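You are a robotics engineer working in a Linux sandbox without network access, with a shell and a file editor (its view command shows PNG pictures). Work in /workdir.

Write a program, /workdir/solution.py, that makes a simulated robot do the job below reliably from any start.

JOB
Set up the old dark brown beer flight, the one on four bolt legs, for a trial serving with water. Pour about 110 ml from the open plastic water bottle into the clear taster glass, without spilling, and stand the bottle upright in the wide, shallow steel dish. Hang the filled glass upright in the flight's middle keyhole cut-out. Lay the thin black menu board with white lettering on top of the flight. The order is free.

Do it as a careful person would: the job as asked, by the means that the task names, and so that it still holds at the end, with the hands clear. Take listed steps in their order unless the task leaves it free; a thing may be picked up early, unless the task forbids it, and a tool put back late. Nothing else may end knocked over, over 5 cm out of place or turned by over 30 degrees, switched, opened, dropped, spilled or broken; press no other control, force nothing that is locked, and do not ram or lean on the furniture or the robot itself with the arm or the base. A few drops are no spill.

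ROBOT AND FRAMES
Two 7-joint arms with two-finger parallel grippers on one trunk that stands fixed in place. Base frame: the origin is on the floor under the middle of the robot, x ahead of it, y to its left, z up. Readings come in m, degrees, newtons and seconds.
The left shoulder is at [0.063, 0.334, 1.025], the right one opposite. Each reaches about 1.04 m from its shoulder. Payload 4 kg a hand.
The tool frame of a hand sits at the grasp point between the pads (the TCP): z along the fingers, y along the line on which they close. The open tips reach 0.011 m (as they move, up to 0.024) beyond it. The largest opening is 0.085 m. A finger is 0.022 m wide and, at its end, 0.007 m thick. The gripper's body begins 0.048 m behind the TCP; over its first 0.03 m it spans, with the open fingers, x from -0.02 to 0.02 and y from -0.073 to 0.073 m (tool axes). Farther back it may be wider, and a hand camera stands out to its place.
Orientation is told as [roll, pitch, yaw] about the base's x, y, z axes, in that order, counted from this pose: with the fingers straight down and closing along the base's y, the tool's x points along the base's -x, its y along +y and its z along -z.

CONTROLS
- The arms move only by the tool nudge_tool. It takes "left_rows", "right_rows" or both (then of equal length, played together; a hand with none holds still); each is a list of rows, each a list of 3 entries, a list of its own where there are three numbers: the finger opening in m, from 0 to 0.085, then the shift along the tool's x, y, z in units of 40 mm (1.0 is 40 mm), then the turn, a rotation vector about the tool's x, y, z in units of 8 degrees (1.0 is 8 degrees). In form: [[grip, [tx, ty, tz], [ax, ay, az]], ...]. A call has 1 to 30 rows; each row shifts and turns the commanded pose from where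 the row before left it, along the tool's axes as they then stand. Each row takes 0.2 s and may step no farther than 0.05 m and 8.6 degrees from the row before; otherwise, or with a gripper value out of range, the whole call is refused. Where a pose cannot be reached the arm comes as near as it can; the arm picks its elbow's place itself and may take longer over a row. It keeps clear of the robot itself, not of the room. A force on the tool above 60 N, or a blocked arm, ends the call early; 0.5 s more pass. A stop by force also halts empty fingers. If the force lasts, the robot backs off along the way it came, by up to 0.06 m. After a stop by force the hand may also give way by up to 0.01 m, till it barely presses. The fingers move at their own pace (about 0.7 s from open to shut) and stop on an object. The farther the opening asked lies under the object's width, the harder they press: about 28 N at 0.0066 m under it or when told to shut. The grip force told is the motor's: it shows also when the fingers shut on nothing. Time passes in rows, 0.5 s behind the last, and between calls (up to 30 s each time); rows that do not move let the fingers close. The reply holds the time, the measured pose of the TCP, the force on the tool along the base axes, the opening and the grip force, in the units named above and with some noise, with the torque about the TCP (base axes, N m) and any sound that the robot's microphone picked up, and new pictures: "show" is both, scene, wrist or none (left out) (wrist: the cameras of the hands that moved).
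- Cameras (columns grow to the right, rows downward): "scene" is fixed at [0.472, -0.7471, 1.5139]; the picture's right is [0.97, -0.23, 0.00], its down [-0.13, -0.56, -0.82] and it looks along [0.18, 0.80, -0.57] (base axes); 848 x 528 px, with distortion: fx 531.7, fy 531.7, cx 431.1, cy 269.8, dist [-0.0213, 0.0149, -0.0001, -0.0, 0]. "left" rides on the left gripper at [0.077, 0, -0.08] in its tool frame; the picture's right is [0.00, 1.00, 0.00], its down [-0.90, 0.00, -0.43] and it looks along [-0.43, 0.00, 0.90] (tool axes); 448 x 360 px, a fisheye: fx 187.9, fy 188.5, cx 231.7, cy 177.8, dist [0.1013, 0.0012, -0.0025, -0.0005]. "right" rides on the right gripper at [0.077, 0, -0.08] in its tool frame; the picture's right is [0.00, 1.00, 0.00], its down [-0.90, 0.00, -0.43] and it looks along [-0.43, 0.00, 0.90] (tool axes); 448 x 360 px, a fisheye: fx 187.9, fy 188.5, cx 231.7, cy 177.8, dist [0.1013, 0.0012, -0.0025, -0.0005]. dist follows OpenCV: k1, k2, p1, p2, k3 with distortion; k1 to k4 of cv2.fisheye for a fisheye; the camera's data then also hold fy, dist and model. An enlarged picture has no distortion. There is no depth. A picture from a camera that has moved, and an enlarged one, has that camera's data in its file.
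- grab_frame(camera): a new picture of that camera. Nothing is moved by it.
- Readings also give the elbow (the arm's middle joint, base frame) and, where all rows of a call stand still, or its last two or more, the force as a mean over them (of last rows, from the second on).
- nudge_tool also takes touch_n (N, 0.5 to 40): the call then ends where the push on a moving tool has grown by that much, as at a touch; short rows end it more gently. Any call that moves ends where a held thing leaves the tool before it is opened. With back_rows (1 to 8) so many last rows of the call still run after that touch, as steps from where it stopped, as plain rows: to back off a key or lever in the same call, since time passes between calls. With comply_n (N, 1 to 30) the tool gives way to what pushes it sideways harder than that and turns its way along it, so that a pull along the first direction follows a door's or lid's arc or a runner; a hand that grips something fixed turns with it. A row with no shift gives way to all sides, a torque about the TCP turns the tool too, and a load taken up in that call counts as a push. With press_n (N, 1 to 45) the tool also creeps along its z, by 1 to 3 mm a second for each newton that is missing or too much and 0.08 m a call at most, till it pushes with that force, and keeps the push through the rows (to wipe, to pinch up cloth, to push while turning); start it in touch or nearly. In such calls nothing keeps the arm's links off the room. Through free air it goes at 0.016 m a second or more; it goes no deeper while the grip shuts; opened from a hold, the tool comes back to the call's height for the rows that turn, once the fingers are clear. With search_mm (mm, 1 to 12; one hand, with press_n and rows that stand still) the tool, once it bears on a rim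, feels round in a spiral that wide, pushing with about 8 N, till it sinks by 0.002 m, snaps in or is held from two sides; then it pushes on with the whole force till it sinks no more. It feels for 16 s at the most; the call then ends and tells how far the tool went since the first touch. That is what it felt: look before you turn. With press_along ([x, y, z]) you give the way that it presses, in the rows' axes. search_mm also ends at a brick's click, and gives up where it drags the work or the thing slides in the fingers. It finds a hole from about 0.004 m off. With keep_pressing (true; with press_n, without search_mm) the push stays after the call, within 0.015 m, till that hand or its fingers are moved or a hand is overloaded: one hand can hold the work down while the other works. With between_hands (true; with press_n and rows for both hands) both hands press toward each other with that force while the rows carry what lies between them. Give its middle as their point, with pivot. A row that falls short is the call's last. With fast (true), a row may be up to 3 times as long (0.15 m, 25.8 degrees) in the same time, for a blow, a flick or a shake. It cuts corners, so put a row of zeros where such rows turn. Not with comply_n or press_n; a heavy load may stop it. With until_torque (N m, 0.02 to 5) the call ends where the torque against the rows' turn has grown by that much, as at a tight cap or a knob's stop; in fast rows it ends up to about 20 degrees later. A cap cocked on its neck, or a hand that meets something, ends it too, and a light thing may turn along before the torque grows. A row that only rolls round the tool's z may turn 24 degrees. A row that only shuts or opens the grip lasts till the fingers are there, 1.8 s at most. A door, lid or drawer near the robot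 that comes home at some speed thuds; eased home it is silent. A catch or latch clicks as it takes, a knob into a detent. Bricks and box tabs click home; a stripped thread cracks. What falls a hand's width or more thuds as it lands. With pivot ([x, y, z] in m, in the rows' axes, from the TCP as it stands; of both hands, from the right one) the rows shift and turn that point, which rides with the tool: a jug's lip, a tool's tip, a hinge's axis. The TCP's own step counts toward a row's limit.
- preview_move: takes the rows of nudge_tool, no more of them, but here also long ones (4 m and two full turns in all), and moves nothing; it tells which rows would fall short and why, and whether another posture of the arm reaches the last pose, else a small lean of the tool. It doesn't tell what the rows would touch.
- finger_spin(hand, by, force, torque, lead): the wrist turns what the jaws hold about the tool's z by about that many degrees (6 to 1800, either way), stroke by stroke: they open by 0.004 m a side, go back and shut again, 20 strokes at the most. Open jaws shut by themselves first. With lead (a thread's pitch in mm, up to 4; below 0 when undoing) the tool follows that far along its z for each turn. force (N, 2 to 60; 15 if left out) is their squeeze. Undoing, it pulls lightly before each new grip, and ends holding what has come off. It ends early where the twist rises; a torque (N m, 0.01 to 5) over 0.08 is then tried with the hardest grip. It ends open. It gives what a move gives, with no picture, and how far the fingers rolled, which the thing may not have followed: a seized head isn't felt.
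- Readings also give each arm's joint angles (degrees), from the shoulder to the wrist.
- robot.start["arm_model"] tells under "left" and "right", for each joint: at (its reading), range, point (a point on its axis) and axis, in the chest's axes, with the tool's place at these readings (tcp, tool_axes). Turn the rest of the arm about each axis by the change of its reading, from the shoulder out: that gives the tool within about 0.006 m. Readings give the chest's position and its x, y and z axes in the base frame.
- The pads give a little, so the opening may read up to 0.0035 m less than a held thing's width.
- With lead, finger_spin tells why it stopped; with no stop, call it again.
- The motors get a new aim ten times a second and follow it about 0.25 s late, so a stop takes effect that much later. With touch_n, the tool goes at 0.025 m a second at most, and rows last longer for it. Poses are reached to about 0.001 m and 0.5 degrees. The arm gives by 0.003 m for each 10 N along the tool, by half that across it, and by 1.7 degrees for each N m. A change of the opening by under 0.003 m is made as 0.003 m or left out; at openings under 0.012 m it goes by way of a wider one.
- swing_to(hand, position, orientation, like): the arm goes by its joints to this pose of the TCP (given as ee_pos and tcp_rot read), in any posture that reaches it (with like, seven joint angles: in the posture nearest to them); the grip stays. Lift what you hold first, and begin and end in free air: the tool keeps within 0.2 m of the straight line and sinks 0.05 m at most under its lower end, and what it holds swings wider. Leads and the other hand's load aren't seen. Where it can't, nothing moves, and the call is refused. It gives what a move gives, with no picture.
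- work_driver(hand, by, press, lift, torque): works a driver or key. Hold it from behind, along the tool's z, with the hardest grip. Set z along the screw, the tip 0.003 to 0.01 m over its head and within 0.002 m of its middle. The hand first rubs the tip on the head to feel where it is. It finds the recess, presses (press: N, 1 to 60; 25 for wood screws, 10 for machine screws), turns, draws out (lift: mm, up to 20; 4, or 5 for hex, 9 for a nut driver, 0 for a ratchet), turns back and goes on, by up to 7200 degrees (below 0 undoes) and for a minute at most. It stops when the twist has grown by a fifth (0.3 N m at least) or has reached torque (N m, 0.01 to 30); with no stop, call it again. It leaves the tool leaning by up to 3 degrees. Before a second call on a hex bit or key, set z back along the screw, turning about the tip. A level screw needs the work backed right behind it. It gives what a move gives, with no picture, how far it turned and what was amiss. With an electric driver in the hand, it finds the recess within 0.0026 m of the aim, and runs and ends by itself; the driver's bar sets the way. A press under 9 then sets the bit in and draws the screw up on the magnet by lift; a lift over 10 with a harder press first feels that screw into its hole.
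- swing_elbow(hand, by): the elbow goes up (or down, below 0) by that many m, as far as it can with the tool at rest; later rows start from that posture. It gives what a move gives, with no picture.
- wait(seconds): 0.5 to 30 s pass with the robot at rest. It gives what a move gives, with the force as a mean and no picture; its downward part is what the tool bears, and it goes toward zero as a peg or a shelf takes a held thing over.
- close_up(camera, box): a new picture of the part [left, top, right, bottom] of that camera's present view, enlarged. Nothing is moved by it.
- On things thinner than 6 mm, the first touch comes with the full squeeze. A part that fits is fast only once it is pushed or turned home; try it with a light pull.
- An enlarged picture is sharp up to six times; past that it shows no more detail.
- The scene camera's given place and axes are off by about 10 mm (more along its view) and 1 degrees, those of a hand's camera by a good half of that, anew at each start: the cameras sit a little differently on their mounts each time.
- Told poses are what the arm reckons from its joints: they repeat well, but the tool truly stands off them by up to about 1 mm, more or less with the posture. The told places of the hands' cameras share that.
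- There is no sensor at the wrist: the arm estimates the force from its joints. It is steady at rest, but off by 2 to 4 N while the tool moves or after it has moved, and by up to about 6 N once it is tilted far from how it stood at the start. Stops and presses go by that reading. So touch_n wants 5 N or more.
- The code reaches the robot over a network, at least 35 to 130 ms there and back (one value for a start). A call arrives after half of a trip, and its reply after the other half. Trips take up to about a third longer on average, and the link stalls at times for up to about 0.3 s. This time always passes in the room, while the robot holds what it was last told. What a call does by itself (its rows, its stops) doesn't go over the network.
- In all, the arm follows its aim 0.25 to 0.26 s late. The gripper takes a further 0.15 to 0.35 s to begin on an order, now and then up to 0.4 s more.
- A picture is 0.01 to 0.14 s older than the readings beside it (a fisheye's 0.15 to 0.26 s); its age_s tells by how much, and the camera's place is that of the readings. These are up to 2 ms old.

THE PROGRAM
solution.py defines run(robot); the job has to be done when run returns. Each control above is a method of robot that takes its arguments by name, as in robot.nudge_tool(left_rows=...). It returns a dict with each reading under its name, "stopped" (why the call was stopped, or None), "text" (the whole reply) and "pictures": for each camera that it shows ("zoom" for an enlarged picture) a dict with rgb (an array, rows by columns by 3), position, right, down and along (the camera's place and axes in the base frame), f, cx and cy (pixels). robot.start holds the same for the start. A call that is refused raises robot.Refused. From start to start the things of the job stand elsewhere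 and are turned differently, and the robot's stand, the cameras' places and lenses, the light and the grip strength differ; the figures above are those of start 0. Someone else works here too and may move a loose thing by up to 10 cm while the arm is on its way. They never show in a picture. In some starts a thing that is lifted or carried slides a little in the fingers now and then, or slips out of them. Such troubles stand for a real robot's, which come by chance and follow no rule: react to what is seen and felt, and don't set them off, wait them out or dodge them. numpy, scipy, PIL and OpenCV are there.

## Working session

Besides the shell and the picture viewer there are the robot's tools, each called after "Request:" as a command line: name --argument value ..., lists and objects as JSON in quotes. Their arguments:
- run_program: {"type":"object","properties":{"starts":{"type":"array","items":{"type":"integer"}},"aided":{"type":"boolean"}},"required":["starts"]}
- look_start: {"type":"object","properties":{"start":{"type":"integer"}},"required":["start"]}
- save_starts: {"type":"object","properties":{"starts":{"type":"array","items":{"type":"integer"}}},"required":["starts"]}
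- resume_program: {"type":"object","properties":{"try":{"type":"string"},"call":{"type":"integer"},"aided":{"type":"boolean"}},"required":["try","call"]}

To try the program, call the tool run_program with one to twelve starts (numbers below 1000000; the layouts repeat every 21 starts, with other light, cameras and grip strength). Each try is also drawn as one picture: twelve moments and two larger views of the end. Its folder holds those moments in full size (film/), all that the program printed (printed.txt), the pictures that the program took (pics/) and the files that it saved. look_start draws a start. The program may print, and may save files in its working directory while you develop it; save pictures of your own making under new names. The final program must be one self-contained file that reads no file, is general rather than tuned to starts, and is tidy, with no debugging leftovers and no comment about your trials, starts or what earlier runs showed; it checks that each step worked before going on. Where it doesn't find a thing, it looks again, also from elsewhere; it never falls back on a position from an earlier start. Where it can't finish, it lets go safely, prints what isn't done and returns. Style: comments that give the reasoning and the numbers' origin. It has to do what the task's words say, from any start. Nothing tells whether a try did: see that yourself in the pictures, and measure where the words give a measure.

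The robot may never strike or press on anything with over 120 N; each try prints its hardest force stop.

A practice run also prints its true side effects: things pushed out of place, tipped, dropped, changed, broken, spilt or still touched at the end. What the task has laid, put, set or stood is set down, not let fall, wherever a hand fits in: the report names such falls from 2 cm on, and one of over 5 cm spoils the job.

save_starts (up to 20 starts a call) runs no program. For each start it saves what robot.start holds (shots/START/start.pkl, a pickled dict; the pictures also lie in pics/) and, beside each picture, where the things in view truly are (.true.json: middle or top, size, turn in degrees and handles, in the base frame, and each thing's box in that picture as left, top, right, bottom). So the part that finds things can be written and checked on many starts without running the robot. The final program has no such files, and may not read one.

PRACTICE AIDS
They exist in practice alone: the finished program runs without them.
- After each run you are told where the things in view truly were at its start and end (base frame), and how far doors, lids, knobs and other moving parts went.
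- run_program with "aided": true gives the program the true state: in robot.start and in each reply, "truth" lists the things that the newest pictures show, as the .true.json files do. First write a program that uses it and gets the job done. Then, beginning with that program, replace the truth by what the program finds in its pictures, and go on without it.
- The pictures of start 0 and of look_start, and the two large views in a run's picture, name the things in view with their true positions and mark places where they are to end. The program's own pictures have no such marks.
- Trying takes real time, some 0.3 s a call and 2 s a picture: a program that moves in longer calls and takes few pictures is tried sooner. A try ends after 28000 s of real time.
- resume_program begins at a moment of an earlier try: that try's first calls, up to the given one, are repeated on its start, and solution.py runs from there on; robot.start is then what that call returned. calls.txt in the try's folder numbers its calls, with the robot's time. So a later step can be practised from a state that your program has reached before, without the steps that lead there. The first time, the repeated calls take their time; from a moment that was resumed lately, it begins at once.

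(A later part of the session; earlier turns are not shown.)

Request:
run_program --starts '[164,165,166,167,168,169,170,171,172,173]'

```text
start 164: the program ran to its end; ended at 330 s after 224 calls; force stops 0; side effects: none; picture: runs/052_start164/film.png
truly, at the start (base frame, m): water bottle middle [0.716, -0.13, 0.966], turned -4.0 degrees; taster glass middle [0.416, -0.051, 0.913], turned 132.0 degrees; steel parts dish middle [0.448, -0.22, 0.881], turned 48.0 degrees; old beer flight second keyhole top [0.702, 0.1, 0.906], turned -90.0 degrees; menu board middle [0.5, 0.18, 0.881], turned -90.0 degrees; old beer flight middle [0.733, 0.1, 0.959], turned -90.0 degrees; work light button middle [0.61, 0.418, 1.153], slid to -0.0 (shut 0.0, open 0.002); cherry offcut middle [0.5, 0.18, 0.87], turned -90.0 degrees; lid middle [0.45, -0.43, 0.866], turned -90.0 degrees; small-headed carriage bolt middle [0.675, -0.033, 0.917], turned -90.0 degrees
truly, at the end (base frame, m): water bottle middle [0.447, -0.221, 0.98], turned -46.0 degrees; taster glass middle [0.701, 0.1, 0.963], turned 167.0 degrees; steel parts dish middle [0.448, -0.22, 0.881], turned 48.0 degrees; old beer flight second keyhole top [0.702, 0.1, 0.906], turned -90.0 degrees; menu board middle [0.767, 0.102, 0.97], turned -90.0 degrees; old beer flight middle [0.733, 0.1, 0.959], turned -90.0 degrees; work light button middle [0.61, 0.418, 1.153], slid to -0.0 (shut 0.0, open 0.002); cherry offcut middle [0.5, 0.18, 0.87], turned -90.0 degrees; lid middle [0.45, -0.43, 0.866], turned -90.0 degrees; grimy carriage bolt middle [0.677, 0.234, 0.917], turned -90.0 degrees; small-headed carriage bolt middle [0.675, -0.033, 0.917], turned -90.0 degrees
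truly, parts that move: work light button slides from 0 (shut) to 2 (open) mm: -0 at the start, -0 to -0 on the way, -0 at the end; first toolbox latch turns from 0 (shut) to 80 (open) degrees: -0 at the start, -0 to -0 on the way, -0 at the end; toolbox handle turns from 0 (shut) to 90 (open) degrees: -0 at the start, -0 to -0 on the way, -0 at the end; second toolbox latch turns from 0 (shut) to 80 (open) degrees: -0 at the start, -0 to -0 on the way, -0 at the end; top tool drawer slides from 0 (shut) to 360 (open) mm: 0 at the start, 0 to 0 on the way, 0 at the end; toolbox lid turns from 0 (shut) to 100 (open) degrees: -0 at the start, -0 to -0 on the way, -0 at the end
Done, with 106 ml in the glass.

start 165: the program ran to its end; ended at 332 s after 216 calls; force stops 0; side effects: none; picture: runs/052_start165/film.png
truly, at the start (base frame, m): water bottle middle [0.684, -0.118, 0.966], turned 91.0 degrees; taster glass middle [0.454, 0.128, 0.913], turned -177.0 degrees; steel parts dish middle [0.521, -0.243, 0.881], turned -158.0 degrees; old beer flight second keyhole top [0.752, 0.15, 0.906], turned -90.0 degrees; menu board middle [0.55, 0.23, 0.881], turned -90.0 degrees; old beer flight middle [0.783, 0.15, 0.959], turned -90.0 degrees; cherry offcut middle [0.55, 0.23, 0.87], turned -90.0 degrees; lid middle [0.5, -0.38, 0.866], turned -90.0 degrees; work light button middle [0.66, 0.468, 1.153], slid to -0.0 (shut 0.0, open 0.002)
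truly, at the end (base frame, m): water bottle middle [0.522, -0.24, 0.98], turned 71.0 degrees; taster glass middle [0.751, 0.15, 0.962], turned -148.0 degrees; steel parts dish middle [0.521, -0.243, 0.881], turned -158.0 degrees; old beer flight second keyhole top [0.752, 0.15, 0.906], turned -90.0 degrees; menu board middle [0.819, 0.15, 0.97], turned -90.0 degrees; old beer flight middle [0.783, 0.15, 0.959], turned -90.0 degrees; work light button middle [0.66, 0.468, 1.153], slid to -0.0 (shut 0.0, open 0.002); lid middle [0.5, -0.38, 0.866], turned -90.0 degrees; cherry offcut middle [0.55, 0.23, 0.87], turned -90.0 degrees; oak flight board middle [0.78, -0.35, 0.975], turned -90.0 degrees; small-headed carriage bolt middle [0.725, 0.017, 0.917], turned -90.0 degrees; grimy carriage bolt middle [0.727, 0.284, 0.917], turned -90.0 degrees; assembly cradle middle [0.78, -0.35, 0.912], turned -90.0 degrees
truly, parts that move: work light button slides from 0 (shut) to 2 (open) mm: -0 at the start, -0 to -0 on the way, -0 at the end; first toolbox latch turns from 0 (shut) to 80 (open) degrees: -0 at the start, -0 to -0 on the way, -0 at the end; second toolbox latch turns from 0 (shut) to 80 (open) degrees: -0 at the start, -0 to -0 on the way, -0 at the end; top tool drawer slides from 0 (shut) to 360 (open) mm: 0 at the start, 0 to 0 on the way, 0 at the end; middle tool drawer slides from 0 (shut) to 360 (open) mm: 0 at the start, 0 to 0 on the way, 0 at the end; toolbox handle turns from 0 (shut) to 90 (open) degrees: -0 at the start, -0 to -0 on the way, -0 at the end; toolbox lid turns from 0 (shut) to 100 (open) degrees: -0 at the start, -0 to -0 on the way, -0 at the end; top supply drawer slides from 0 (shut) to 360 (open) mm: 0 at the start, 0 to 0 on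 the way, 0 at the end
Done, with 106 ml in the glass.

start 166: the program ran to its end; ended at 331 s after 216 calls; force stops 0; side effects: none; picture: runs/052_start166/film.png
truly, at the start (base frame, m): water bottle middle [0.78, -0.166, 0.966], turned 69.0 degrees; taster glass middle [0.456, 0.037, 0.913], turned -129.0 degrees; steel parts dish middle [0.551, -0.253, 0.881], turned 21.0 degrees; old beer flight second keyhole top [0.752, 0.1, 0.906], turned -90.0 degrees; menu board middle [0.55, 0.18, 0.881], turned -90.0 degrees; old beer flight middle [0.783, 0.1, 0.959], turned -90.0 degrees; cherry offcut middle [0.55, 0.18, 0.87], turned -90.0 degrees; lid middle [0.5, -0.43, 0.866], turned -90.0 degrees
truly, at the end (base frame, m): water bottle middle [0.551, -0.252, 0.98], turned 80.0 degrees; taster glass middle [0.751, 0.1, 0.96], turned -100.0 degrees; steel parts dish middle [0.551, -0.253, 0.881], turned 21.0 degrees; old beer flight second keyhole top [0.752, 0.1, 0.906], turned -90.0 degrees; menu board middle [0.818, 0.101, 0.97], turned -90.0 degrees; old beer flight middle [0.783, 0.1, 0.959], turned -90.0 degrees; lid middle [0.5, -0.43, 0.866], turned -90.0 degrees; small-headed carriage bolt middle [0.725, -0.033, 0.917], turned -90.0 degrees; cherry offcut middle [0.55, 0.18, 0.87], turned -90.0 degrees; oak flight board middle [0.78, -0.4, 0.975], turned -90.0 degrees; assembly cradle middle [0.78, -0.4, 0.912], turned -90.0 degrees; grimy carriage bolt middle [0.727, 0.235, 0.917], turned -90.0 degrees
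truly, parts that move: first toolbox latch turns from 0 (shut) to 80 (open) degrees: -0 at the start, -0 to -0 on the way, -0 at the end; second toolbox latch turns from 0 (shut) to 80 (open) degrees: -0 at the start, -0 to -0 on the way, -0 at the end; toolbox handle turns from 0 (shut) to 90 (open) degrees: -0 at the start, -0 to -0 on the way, -0 at the end; top tool drawer slides from 0 (shut) to 360 (open) mm: 0 at the start, 0 to 0 on the way, 0 at the end; middle tool drawer slides from 0 (shut) to 360 (open) mm: 0 at the start, 0 to 0 on the way, 0 at the end; toolbox lid turns from 0 (shut) to 100 (open) degrees: -0 at the start, -0 to -0 on the way, -0 at the end; top supply drawer slides from 0 (shut) to 360 (open) mm: 0 at the start, 0 to 0 on the way, 0 at the end
Done, with 109 ml in the glass.

start 167: the program ran to its end; ended at 339 s after 224 calls; force stops 0; side effects: none; picture: runs/052_start167/film.png
truly, at the start (base frame, m): water bottle middle [0.772, -0.143, 0.966], turned -166.0 degrees; taster glass middle [0.632, -0.044, 0.913], turned -133.0 degrees; steel parts dish middle [0.467, -0.157, 0.881], turned -37.0 degrees; old beer flight second keyhole top [0.752, 0.1, 0.906], turned -90.0 degrees; menu board middle [0.55, 0.18, 0.881], turned -90.0 degrees; old beer flight middle [0.783, 0.1, 0.959], turned -90.0 degrees; cherry offcut middle [0.55, 0.18, 0.87], turned -90.0 degrees; work light button middle [0.66, 0.418, 1.153], slid to -0.0 (shut 0.0, open 0.002); lid middle [0.5, -0.43, 0.866], turned -90.0 degrees
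truly, at the end (base frame, m): water bottle middle [0.469, -0.159, 0.98], turned -89.0 degrees; taster glass middle [0.751, 0.1, 0.962], turned -122.0 degrees; steel parts dish middle [0.467, -0.157, 0.881], turned -37.0 degrees; old beer flight second keyhole top [0.751, 0.1, 0.906], turned -90.0 degrees; menu board middle [0.818, 0.102, 0.97], turned -90.0 degrees; old beer flight middle [0.783, 0.1, 0.959], turned -90.0 degrees; work light button middle [0.66, 0.418, 1.153], slid to -0.0 (shut 0.0, open 0.002); lid middle [0.5, -0.43, 0.866], turned -90.0 degrees; cherry offcut middle [0.55, 0.18, 0.87], turned -90.0 degrees; small-headed carriage bolt middle [0.725, -0.033, 0.917], turned -90.0 degrees; oak flight board middle [0.78, -0.4, 0.975], turned -90.0 degrees; grimy carriage bolt middle [0.727, 0.235, 0.917], turned -90.0 degrees
truly, parts that move: work light button slides from 0 (shut) to 2 (open) mm: -0 at the start, -0 to -0 on the way, -0 at the end; first toolbox latch turns from 0 (shut) to 80 (open) degrees: -0 at the start, -0 to -0 on the way, -0 at the end; second toolbox latch turns from 0 (shut) to 80 (open) degrees: -0 at the start, -0 to -0 on the way, -0 at the end; toolbox handle turns from 0 (shut) to 90 (open) degrees: -0 at the start, -0 to -0 on the way, -0 at the end; top tool drawer slides from 0 (shut) to 360 (open) mm: 0 at the start, 0 to 0 on the way, 0 at the end; middle tool drawer slides from 0 (shut) to 360 (open) mm: 0 at the start, 0 to 0 on the way, 0 at the end; toolbox lid turns from 0 (shut) to 100 (open) degrees: -0 at the start, -0 to -0 on the way, -0 at the end
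Done, with 108 ml in the glass.

start 168: the program ran to its end; ended at 330 s after 225 calls; force stops 0; side effects: none; picture: runs/052_start168/film.png
truly, at the start (base frame, m): water bottle middle [0.812, -0.17, 0.966], turned -21.0 degrees; taster glass middle [0.644, 0.044, 0.913], turned 162.0 degrees; steel parts dish middle [0.53, -0.278, 0.881], turned -9.0 degrees; old beer flight second keyhole top [0.752, 0.1, 0.906], turned -90.0 degrees; menu board middle [0.55, 0.18, 0.881], turned -90.0 degrees; old beer flight middle [0.783, 0.1, 0.959], turned -90.0 degrees; work light button middle [0.66, 0.418, 1.153], slid to -0.0 (shut 0.0, open 0.002); cherry offcut middle [0.55, 0.18, 0.87], turned -90.0 degrees; grimy carriage bolt middle [0.727, 0.235, 0.917], turned -90.0 degrees
truly, at the end (base frame, m): water bottle middle [0.53, -0.275, 0.98], turned -21.0 degrees; taster glass middle [0.751, 0.1, 0.961], turned -175.0 degrees; steel parts dish middle [0.53, -0.278, 0.881], turned -8.0 degrees; old beer flight second keyhole top [0.751, 0.1, 0.906], turned -90.0 degrees; menu board middle [0.818, 0.101, 0.97], turned -89.0 degrees; old beer flight middle [0.783, 0.1, 0.959], turned -90.0 degrees; work light button middle [0.66, 0.418, 1.153], slid to -0.0 (shut 0.0, open 0.002); lid middle [0.5, -0.43, 0.866], turned -90.0 degrees; cherry offcut middle [0.55, 0.18, 0.87], turned -90.0 degrees; small-headed carriage bolt middle [0.725, -0.033, 0.917], turned -90.0 degrees; oak flight board middle [0.78, -0.4, 0.975], turned -90.0 degrees; grimy carriage bolt middle [0.727, 0.235, 0.917], turned -90.0 degrees; assembly cradle middle [0.78, -0.4, 0.912], turned -90.0 degrees
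truly, parts that move: work light button slides from 0 (shut) to 2 (open) mm: -0 at the start, -0 to -0 on the way, -0 at the end; first toolbox latch turns from 0 (shut) to 80 (open) degrees: -0 at the start, -0 to -0 on the way, -0 at the end; second toolbox latch turns from 0 (shut) to 80 (open) degrees: -0 at the start, -0 to -0 on the way, -0 at the end; toolbox handle turns from 0 (shut) to 90 (open) degrees: -0 at the start, -0 to -0 on the way, -0 at the end; top tool drawer slides from 0 (shut) to 360 (open) mm: 0 at the start, 0 to 0 on the way, 0 at the end; middle tool drawer slides from 0 (shut) to 360 (open) mm: 0 at the start, 0 to 0 on the way, 0 at the end; toolbox lid turns from 0 (shut) to 100 (open) degrees: -0 at the start, -0 to -0 on the way, -0 at the end; top supply drawer slides from 0 (shut) to 360 (open) mm: 0 at the start, 0 to 0 on the way, 0 at the end
Done, with 108 ml in the glass.

start 169: the program ran to its end; ended at 353 s after 247 calls; force stops 0; side effects: none; picture: runs/052_start169/film.png
truly, at the start (base frame, m): water bottle middle [0.832, -0.077, 0.966], turned -2.0 degrees; taster glass middle [0.492, 0.097, 0.913], turned -136.0 degrees; steel parts dish middle [0.552, -0.25, 0.881], turned -5.0 degrees; old beer flight second keyhole top [0.802, 0.15, 0.906], turned -90.0 degrees; menu board middle [0.6, 0.23, 0.881], turned -90.0 degrees; old beer flight middle [0.833, 0.15, 0.959], turned -90.0 degrees; cherry offcut middle [0.6, 0.23, 0.87], turned -90.0 degrees
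truly, at the end (base frame, m): water bottle middle [0.552, -0.25, 0.98], turned 51.0 degrees; taster glass middle [0.801, 0.149, 0.961], turned -131.0 degrees; steel parts dish middle [0.552, -0.25, 0.881], turned -5.0 degrees; old beer flight second keyhole top [0.801, 0.149, 0.906], turned -90.0 degrees; menu board middle [0.869, 0.148, 0.97], turned -90.0 degrees; old beer flight middle [0.832, 0.15, 0.959], turned -90.0 degrees; lid middle [0.55, -0.38, 0.866], turned -90.0 degrees; oak flight board middle [0.83, -0.35, 0.975], turned -90.0 degrees; cherry offcut middle [0.6, 0.23, 0.87], turned -90.0 degrees; assembly cradle middle [0.83, -0.35, 0.912], turned -90.0 degrees
truly, parts that move: work light button slides from 0 (shut) to 2 (open) mm: -0 at the start, -0 to -0 on the way, -0 at the end; first toolbox latch turns from 0 (shut) to 80 (open) degrees: -0 at the start, -0 to -0 on the way, -0 at the end; second toolbox latch turns from 0 (shut) to 80 (open) degrees: -0 at the start, -0 to -0 on the way, -0 at the end; top tool drawer slides from 0 (shut) to 360 (open) mm: 0 at the start, 0 to 0 on the way, 0 at the end; middle tool drawer slides from 0 (shut) to 360 (open) mm: 0 at the start, 0 to 0 on the way, 0 at the end; toolbox handle turns from 0 (shut) to 90 (open) degrees: -0 at the start, -0 to -0 on the way, -0 at the end; toolbox lid turns from 0 (shut) to 100 (open) degrees: -0 at the start, -0 to -0 on the way, -0 at the end; top supply drawer slides from 0 (shut) to 360 (open) mm: 0 at the start, 0 to 0 on the way, 0 at the end
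Trouble while trying to hang the glass: the glass is no longer where it was.
Done, with 108 ml in the glass.

start 170: the program ran to its end; ended at 344 s after 230 calls; force stops 0; side effects: none; picture: runs/052_start170/film.png
truly, at the start (base frame, m): water bottle middle [0.813, -0.141, 0.966], turned 91.0 degrees; taster glass middle [0.485, 0.066, 0.913], turned -23.0 degrees; steel parts dish middle [0.518, -0.195, 0.881], turned -113.0 degrees; old beer flight second keyhole top [0.802, 0.1, 0.906], turned -90.0 degrees; menu board middle [0.6, 0.18, 0.881], turned -90.0 degrees; old beer flight middle [0.833, 0.1, 0.959], turned -90.0 degrees; cherry offcut middle [0.6, 0.18, 0.87], turned -90.0 degrees; work light button middle [0.71, 0.418, 1.153], slid to -0.0 (shut 0.0, open 0.002)
truly, at the end (base frame, m): water bottle middle [0.518, -0.192, 0.98], turned 69.0 degrees; taster glass middle [0.802, 0.1, 0.962], turned 6.0 degrees; steel parts dish middle [0.518, -0.195, 0.881], turned -113.0 degrees; old beer flight second keyhole top [0.802, 0.1, 0.906], turned -90.0 degrees; menu board middle [0.873, 0.102, 0.97], turned -90.0 degrees; old beer flight middle [0.833, 0.1, 0.959], turned -90.0 degrees; work light button middle [0.71, 0.418, 1.153], slid to -0.0 (shut 0.0, open 0.002); lid middle [0.55, -0.43, 0.866], turned -90.0 degrees; cherry offcut middle [0.6, 0.18, 0.87], turned -90.0 degrees; small-headed carriage bolt middle [0.776, -0.033, 0.917], turned -90.0 degrees
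truly, parts that move: work light button slides from 0 (shut) to 2 (open) mm: -0 at the start, -0 to -0 on the way, -0 at the end; first toolbox latch turns from 0 (shut) to 80 (open) degrees: -0 at the start, -0 to -0 on the way, -0 at the end; second toolbox latch turns from 0 (shut) to 80 (open) degrees: -0 at the start, -0 to -0 on the way, -0 at the end; top tool drawer slides from 0 (shut) to 360 (open) mm: 0 at the start, 0 to 0 on the way, 0 at the end; middle tool drawer slides from 0 (shut) to 360 (open) mm: 0 at the start, 0 to 0 on the way, 0 at the end; toolbox handle turns from 0 (shut) to 90 (open) degrees: -0 at the start, -0 to -0 on the way, -0 at the end; toolbox lid turns from 0 (shut) to 100 (open) degrees: -0 at the start, -0 to -0 on the way, -0 at the end
Done, with 109 ml in the glass.

start 171: the program ran to its end; ended at 328 s after 236 calls; force stops 0; side effects: none; picture: runs/052_start171/film.png
truly, at the start (base frame, m): water bottle middle [0.693, -0.116, 0.966], turned 135.0 degrees; taster glass middle [0.562, -0.024, 0.913], turned 34.0 degrees; steel parts dish middle [0.466, -0.237, 0.881], turned 27.0 degrees; old beer flight second keyhole top [0.752, 0.1, 0.906], turned -90.0 degrees; menu board middle [0.55, 0.18, 0.881], turned -90.0 degrees; old beer flight middle [0.783, 0.1, 0.959], turned -90.0 degrees; cherry offcut middle [0.55, 0.18, 0.87], turned -90.0 degrees; lid middle [0.5, -0.43, 0.866], turned -90.0 degrees
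truly, at the end (base frame, m): water bottle middle [0.465, -0.238, 0.98], turned 170.0 degrees; taster glass middle [0.751, 0.1, 0.962], turned 45.0 degrees; steel parts dish middle [0.466, -0.237, 0.881], turned 27.0 degrees; old beer flight second keyhole top [0.751, 0.1, 0.906], turned -90.0 degrees; menu board middle [0.821, 0.101, 0.97], turned -90.0 degrees; old beer flight middle [0.783, 0.1, 0.959], turned -90.0 degrees; lid middle [0.5, -0.43, 0.866], turned -90.0 degrees; cherry offcut middle [0.55, 0.18, 0.87], turned -90.0 degrees; oak flight board middle [0.78, -0.4, 0.975], turned -90.0 degrees; grimy carriage bolt middle [0.727, 0.235, 0.917], turned -90.0 degrees; assembly cradle middle [0.78, -0.4, 0.912], turned -90.0 degrees
truly, parts that move: first toolbox latch turns from 0 (shut) to 80 (open) degrees: -0 at the start, -0 to -0 on the way, -0 at the end; second toolbox latch turns from 0 (shut) to 80 (open) degrees: -0 at the start, -0 to -0 on the way, -0 at the end; toolbox handle turns from 0 (shut) to 90 (open) degrees: -0 at the start, -0 to -0 on the way, -0 at the end; top tool drawer slides from 0 (shut) to 360 (open) mm: 0 at the start, 0 to 0 on the way, 0 at the end; middle tool drawer slides from 0 (shut) to 360 (open) mm: 0 at the start, 0 to 0 on the way, 0 at the end; toolbox lid turns from 0 (shut) to 100 (open) degrees: -0 at the start, -0 to -0 on the way, -0 at the end; top supply drawer slides from 0 (shut) to 360 (open) mm: 0 at the start, 0 to 0 on the way, 0 at the end
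Done, with 109 ml in the glass.

start 172: the program ran to its end; ended at 323 s after 224 calls; force stops 0; side effects: none; picture: runs/052_start172/film.png
truly, at the start (base frame, m): water bottle middle [0.721, -0.126, 0.966], turned 81.0 degrees; taster glass middle [0.419, -0.111, 0.913], turned 69.0 degrees; steel parts dish middle [0.458, -0.283, 0.881], turned -51.0 degrees; old beer flight second keyhole top [0.702, 0.1, 0.906], turned -90.0 degrees; menu board middle [0.5, 0.18, 0.881], turned -90.0 degrees; old beer flight middle [0.733, 0.1, 0.959], turned -90.0 degrees; cherry offcut middle [0.5, 0.18, 0.87], turned -90.0 degrees; lid middle [0.45, -0.43, 0.866], turned -90.0 degrees; grimy carriage bolt middle [0.677, 0.234, 0.917], turned -90.0 degrees; small-headed carriage bolt middle [0.675, -0.033, 0.917], turned -90.0 degrees
truly, at the end (base frame, m): water bottle middle [0.457, -0.278, 0.98], turned 31.0 degrees; taster glass middle [0.701, 0.1, 0.962], turned 109.0 degrees; steel parts dish middle [0.458, -0.283, 0.881], turned -51.0 degrees; old beer flight second keyhole top [0.701, 0.1, 0.906], turned -90.0 degrees; menu board middle [0.768, 0.1, 0.97], turned -90.0 degrees; old beer flight middle [0.733, 0.1, 0.959], turned -90.0 degrees; lid middle [0.45, -0.43, 0.866], turned -90.0 degrees; cherry offcut middle [0.5, 0.18, 0.87], turned -90.0 degrees; grimy carriage bolt middle [0.677, 0.234, 0.917], turned -90.0 degrees; small-headed carriage bolt middle [0.675, -0.033, 0.917], turned -90.0 degrees; oak flight board middle [0.73, -0.4, 0.975], turned -90.0 degrees
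truly, parts that move: work light button slides from 0 (shut) to 2 (open) mm: -0 at the start, -0 to -0 on the way, -0 at the end; first toolbox latch turns from 0 (shut) to 80 (open) degrees: -0 at the start, -0 to -0 on the way, -0 at the end; toolbox handle turns from 0 (shut) to 90 (open) degrees: -0 at the start, -0 to -0 on the way, -0 at the end; second toolbox latch turns from 0 (shut) to 80 (open) degrees: -0 at the start, -0 to -0 on the way, -0 at the end; top tool drawer slides from 0 (shut) to 360 (open) mm: 0 at the start, 0 to 0 on the way, 0 at the end; middle tool drawer slides from 0 (shut) to 360 (open) mm: 0 at the start, 0 to 0 on the way, 0 at the end; toolbox lid turns from 0 (shut) to 100 (open) degrees: -0 at the start, -0 to -0 on the way, -0 at the end; top supply drawer slides from 0 (shut) to 360 (open) mm: 0 at the start, 0 to 0 on the way, 0 at the end
Done, with 107 ml in the glass.

start 173: the program ran to its end; ended at 320 s after 228 calls; force stops 0; side effects: none; picture: runs/052_start173/film.png
truly, at the start (base frame, m): water bottle middle [0.81, -0.154, 0.966], turned -122.0 degrees; taster glass middle [0.505, -0.049, 0.913], turned 2.0 degrees; steel parts dish middle [0.479, -0.265, 0.881], turned 108.0 degrees; old beer flight second keyhole top [0.752, 0.1, 0.906], turned -90.0 degrees; menu board middle [0.55, 0.18, 0.881], turned -90.0 degrees; old beer flight middle [0.783, 0.1, 0.959], turned -90.0 degrees; cherry offcut middle [0.55, 0.18, 0.87], turned -90.0 degrees; work light button middle [0.66, 0.418, 1.153], slid to -0.0 (shut 0.0, open 0.002)
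truly, at the end (base frame, m): water bottle middle [0.479, -0.265, 0.98], turned -150.0 degrees; taster glass middle [0.751, 0.1, 0.961], turned 23.0 degrees; steel parts dish middle [0.479, -0.265, 0.881], turned 108.0 degrees; old beer flight second keyhole top [0.752, 0.1, 0.906], turned -90.0 degrees; menu board middle [0.819, 0.104, 0.97], turned -89.0 degrees; old beer flight middle [0.783, 0.1, 0.959], turned -90.0 degrees; lid middle [0.5, -0.43, 0.866], turned -90.0 degrees; cherry offcut middle [0.55, 0.18, 0.87], turned -90.0 degrees; small-headed carriage bolt middle [0.725, -0.033, 0.917], turned -90.0 degrees; grimy carriage bolt middle [0.727, 0.235, 0.917], turned -90.0 degrees
truly, parts that move: work light button slides from 0 (shut) to 2 (open) mm: -0 at the start, -0 to -0 on the way, -0 at the end; first toolbox latch turns from 0 (shut) to 80 (open) degrees: -0 at the start, -0 to -0 on the way, -0 at the end; second toolbox latch turns from 0 (shut) to 80 (open) degrees: -0 at the start, -0 to -0 on the way, -0 at the end; toolbox handle turns from 0 (shut) to 90 (open) degrees: -0 at the start, -0 to -0 on the way, -0 at the end; top tool drawer slides from 0 (shut) to 360 (open) mm: 0 at the start, 0 to 0 on the way, 0 at the end; middle tool drawer slides from 0 (shut) to 360 (open) mm: 0 at the start, 0 to 0 on the way, 0 at the end; toolbox lid turns from 0 (shut) to 100 (open) degrees: -0 at the start, -0 to -0 on the way, -0 at the end; top supply drawer slides from 0 (shut) to 360 (open) mm: 0 at the start, 0 to 0 on the way, 0 at the end
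Done, with 109 ml in the glass.
```

```bash
cd /workdir; cat /tmp/lv.py | head -30; python3 /tmp/lv.py runs/052_start1{64,65,66,67,68,69,70,71,72,73}; cmp solution.py dev/cand_v7.py && cmp solution.py runs/052_start173/solution.py && echo final_is_tested_file; grep -nE "^(import|from) " solution.py; grep -nEi "open\(|pickle|truth|note\(|/workdir|trial|start [0-9]|earlier run|debug" solution.py; grep -c "print(" solution.py; awk 'length>120' solution.py | wc -l
```

```text
import json,glob,sys,numpy as np,collections
from PIL import Image,ImageDraw
runs=sys.argv[1:]
W=Image.new('RGB',(380*5,460*((len(runs)+4)//5)))
for i,r in enumerate(runs):
    js=sorted(glob.glob(r+'/pics/*_zoom.json')); d=[json.load(open(j)) for j in js]
    key=[(tuple(np.round(x['position'],2)),round(x['f']/5)) for x in d]
    k=collections.Counter(key).most_common(1)[0][0]
    last=max(n for n,q in enumerate(key) if q==k)
    im=Image.open(js[last][:-4]+'png'); im.thumbnail((380,460)) if max(im.size)>460 else None
    s=min(380/im.width,460/im.height); im=im.resize((int(im.width*s),int(im.height*s)))
    ImageDraw.Draw(im).text((5,5),r[-3:]+' '+open(r+'/printed.txt').read().strip().splitlines()[-1],fill=(255,0,0))
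    W.paste(im,(380*(i%5),460*(i//5))); print(r,js[last])
W.save('/tmp/m.png')
runs/052_start164 runs/052_start164/pics/225_zoom.json
runs/052_start165 runs/052_start165/pics/220_zoom.json
runs/052_start166 runs/052_start166/pics/217_zoom.json
runs/052_start167 runs/052_start167/pics/225_zoom.json
runs/052_start168 runs/052_start168/pics/225_zoom.json
runs/052_start169 runs/052_start169/pics/248_zoom.json
runs/052_start170 runs/052_start170/pics/231_zoom.json
runs/052_start171 runs/052_start171/pics/234_zoom.json
runs/052_start172 runs/052_start172/pics/225_zoom.json
runs/052_start173 runs/052_start173/pics/227_zoom.json
final_is_tested_file
13:import itertools
15:import cv2
16:import numpy as np
17:from scipy.ndimage import gaussian_filter
18:from scipy.optimize import least_squares
19:from scipy.spatial.transform import Rotation
1:"""Sets up the old beer flight for a trial serving with water.
392:        trials = frame(moves[:, :3] * step, Rotation.from_rotvec(moves[:, 3:] * step / thing.size).as_matrix())
394:            scores = match(thing, pivot @ trials @ own, views, slack=0.6 * step)
395:            pivot = pivot @ trials[scores.argmax()]
2
0
```

View /tmp/m.png

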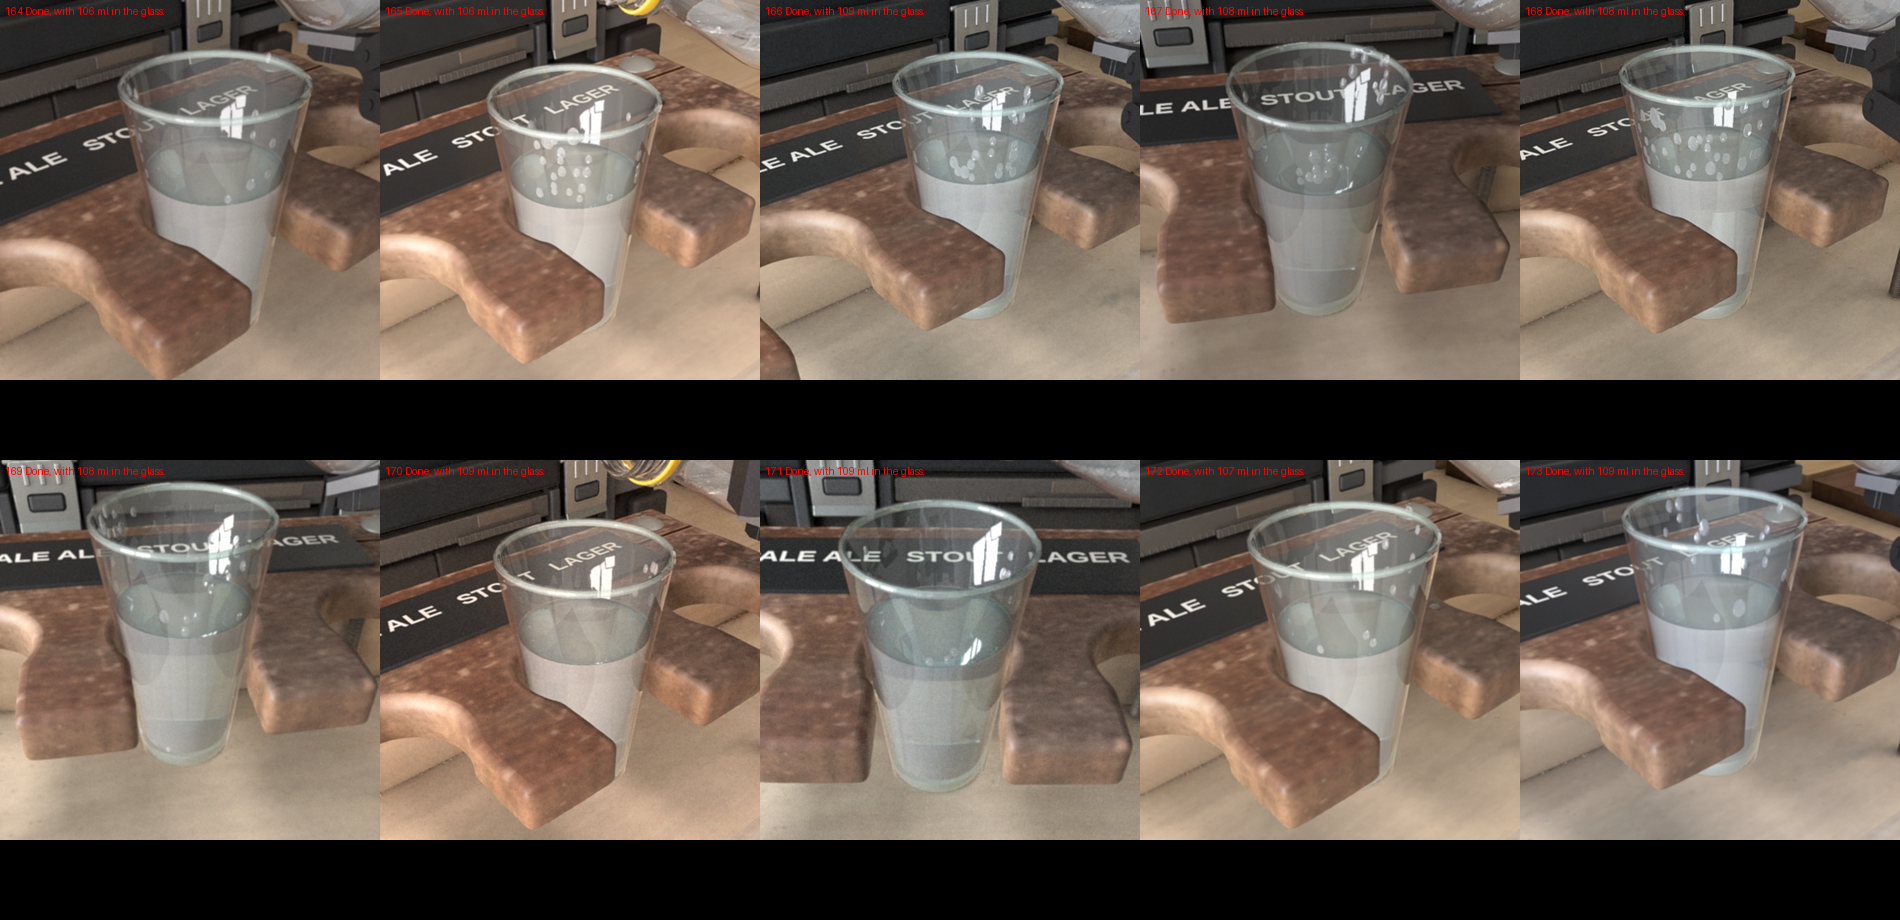

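View /workdir/runs/052_start169/film.png

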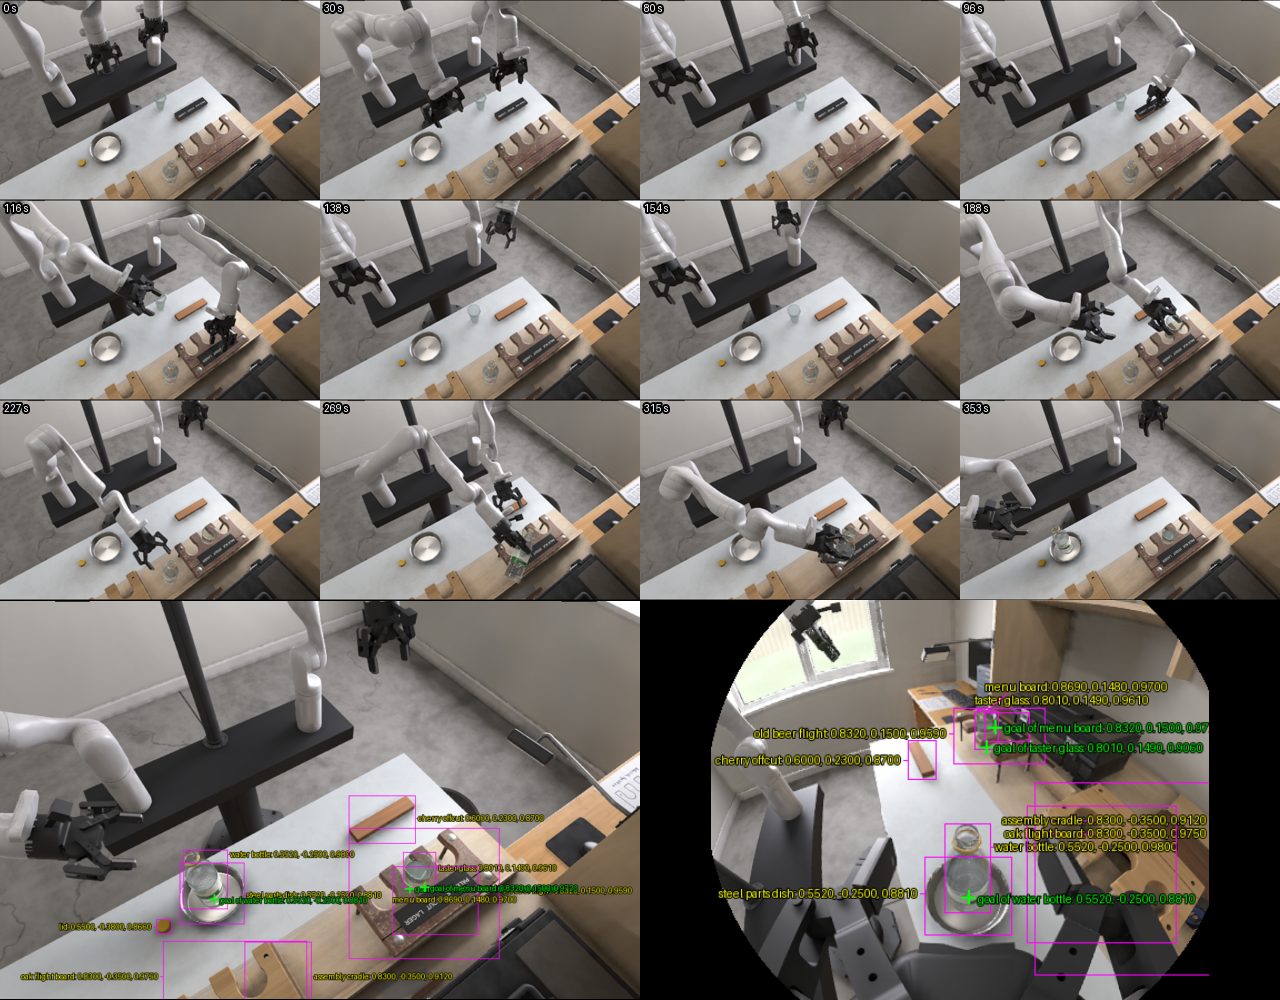

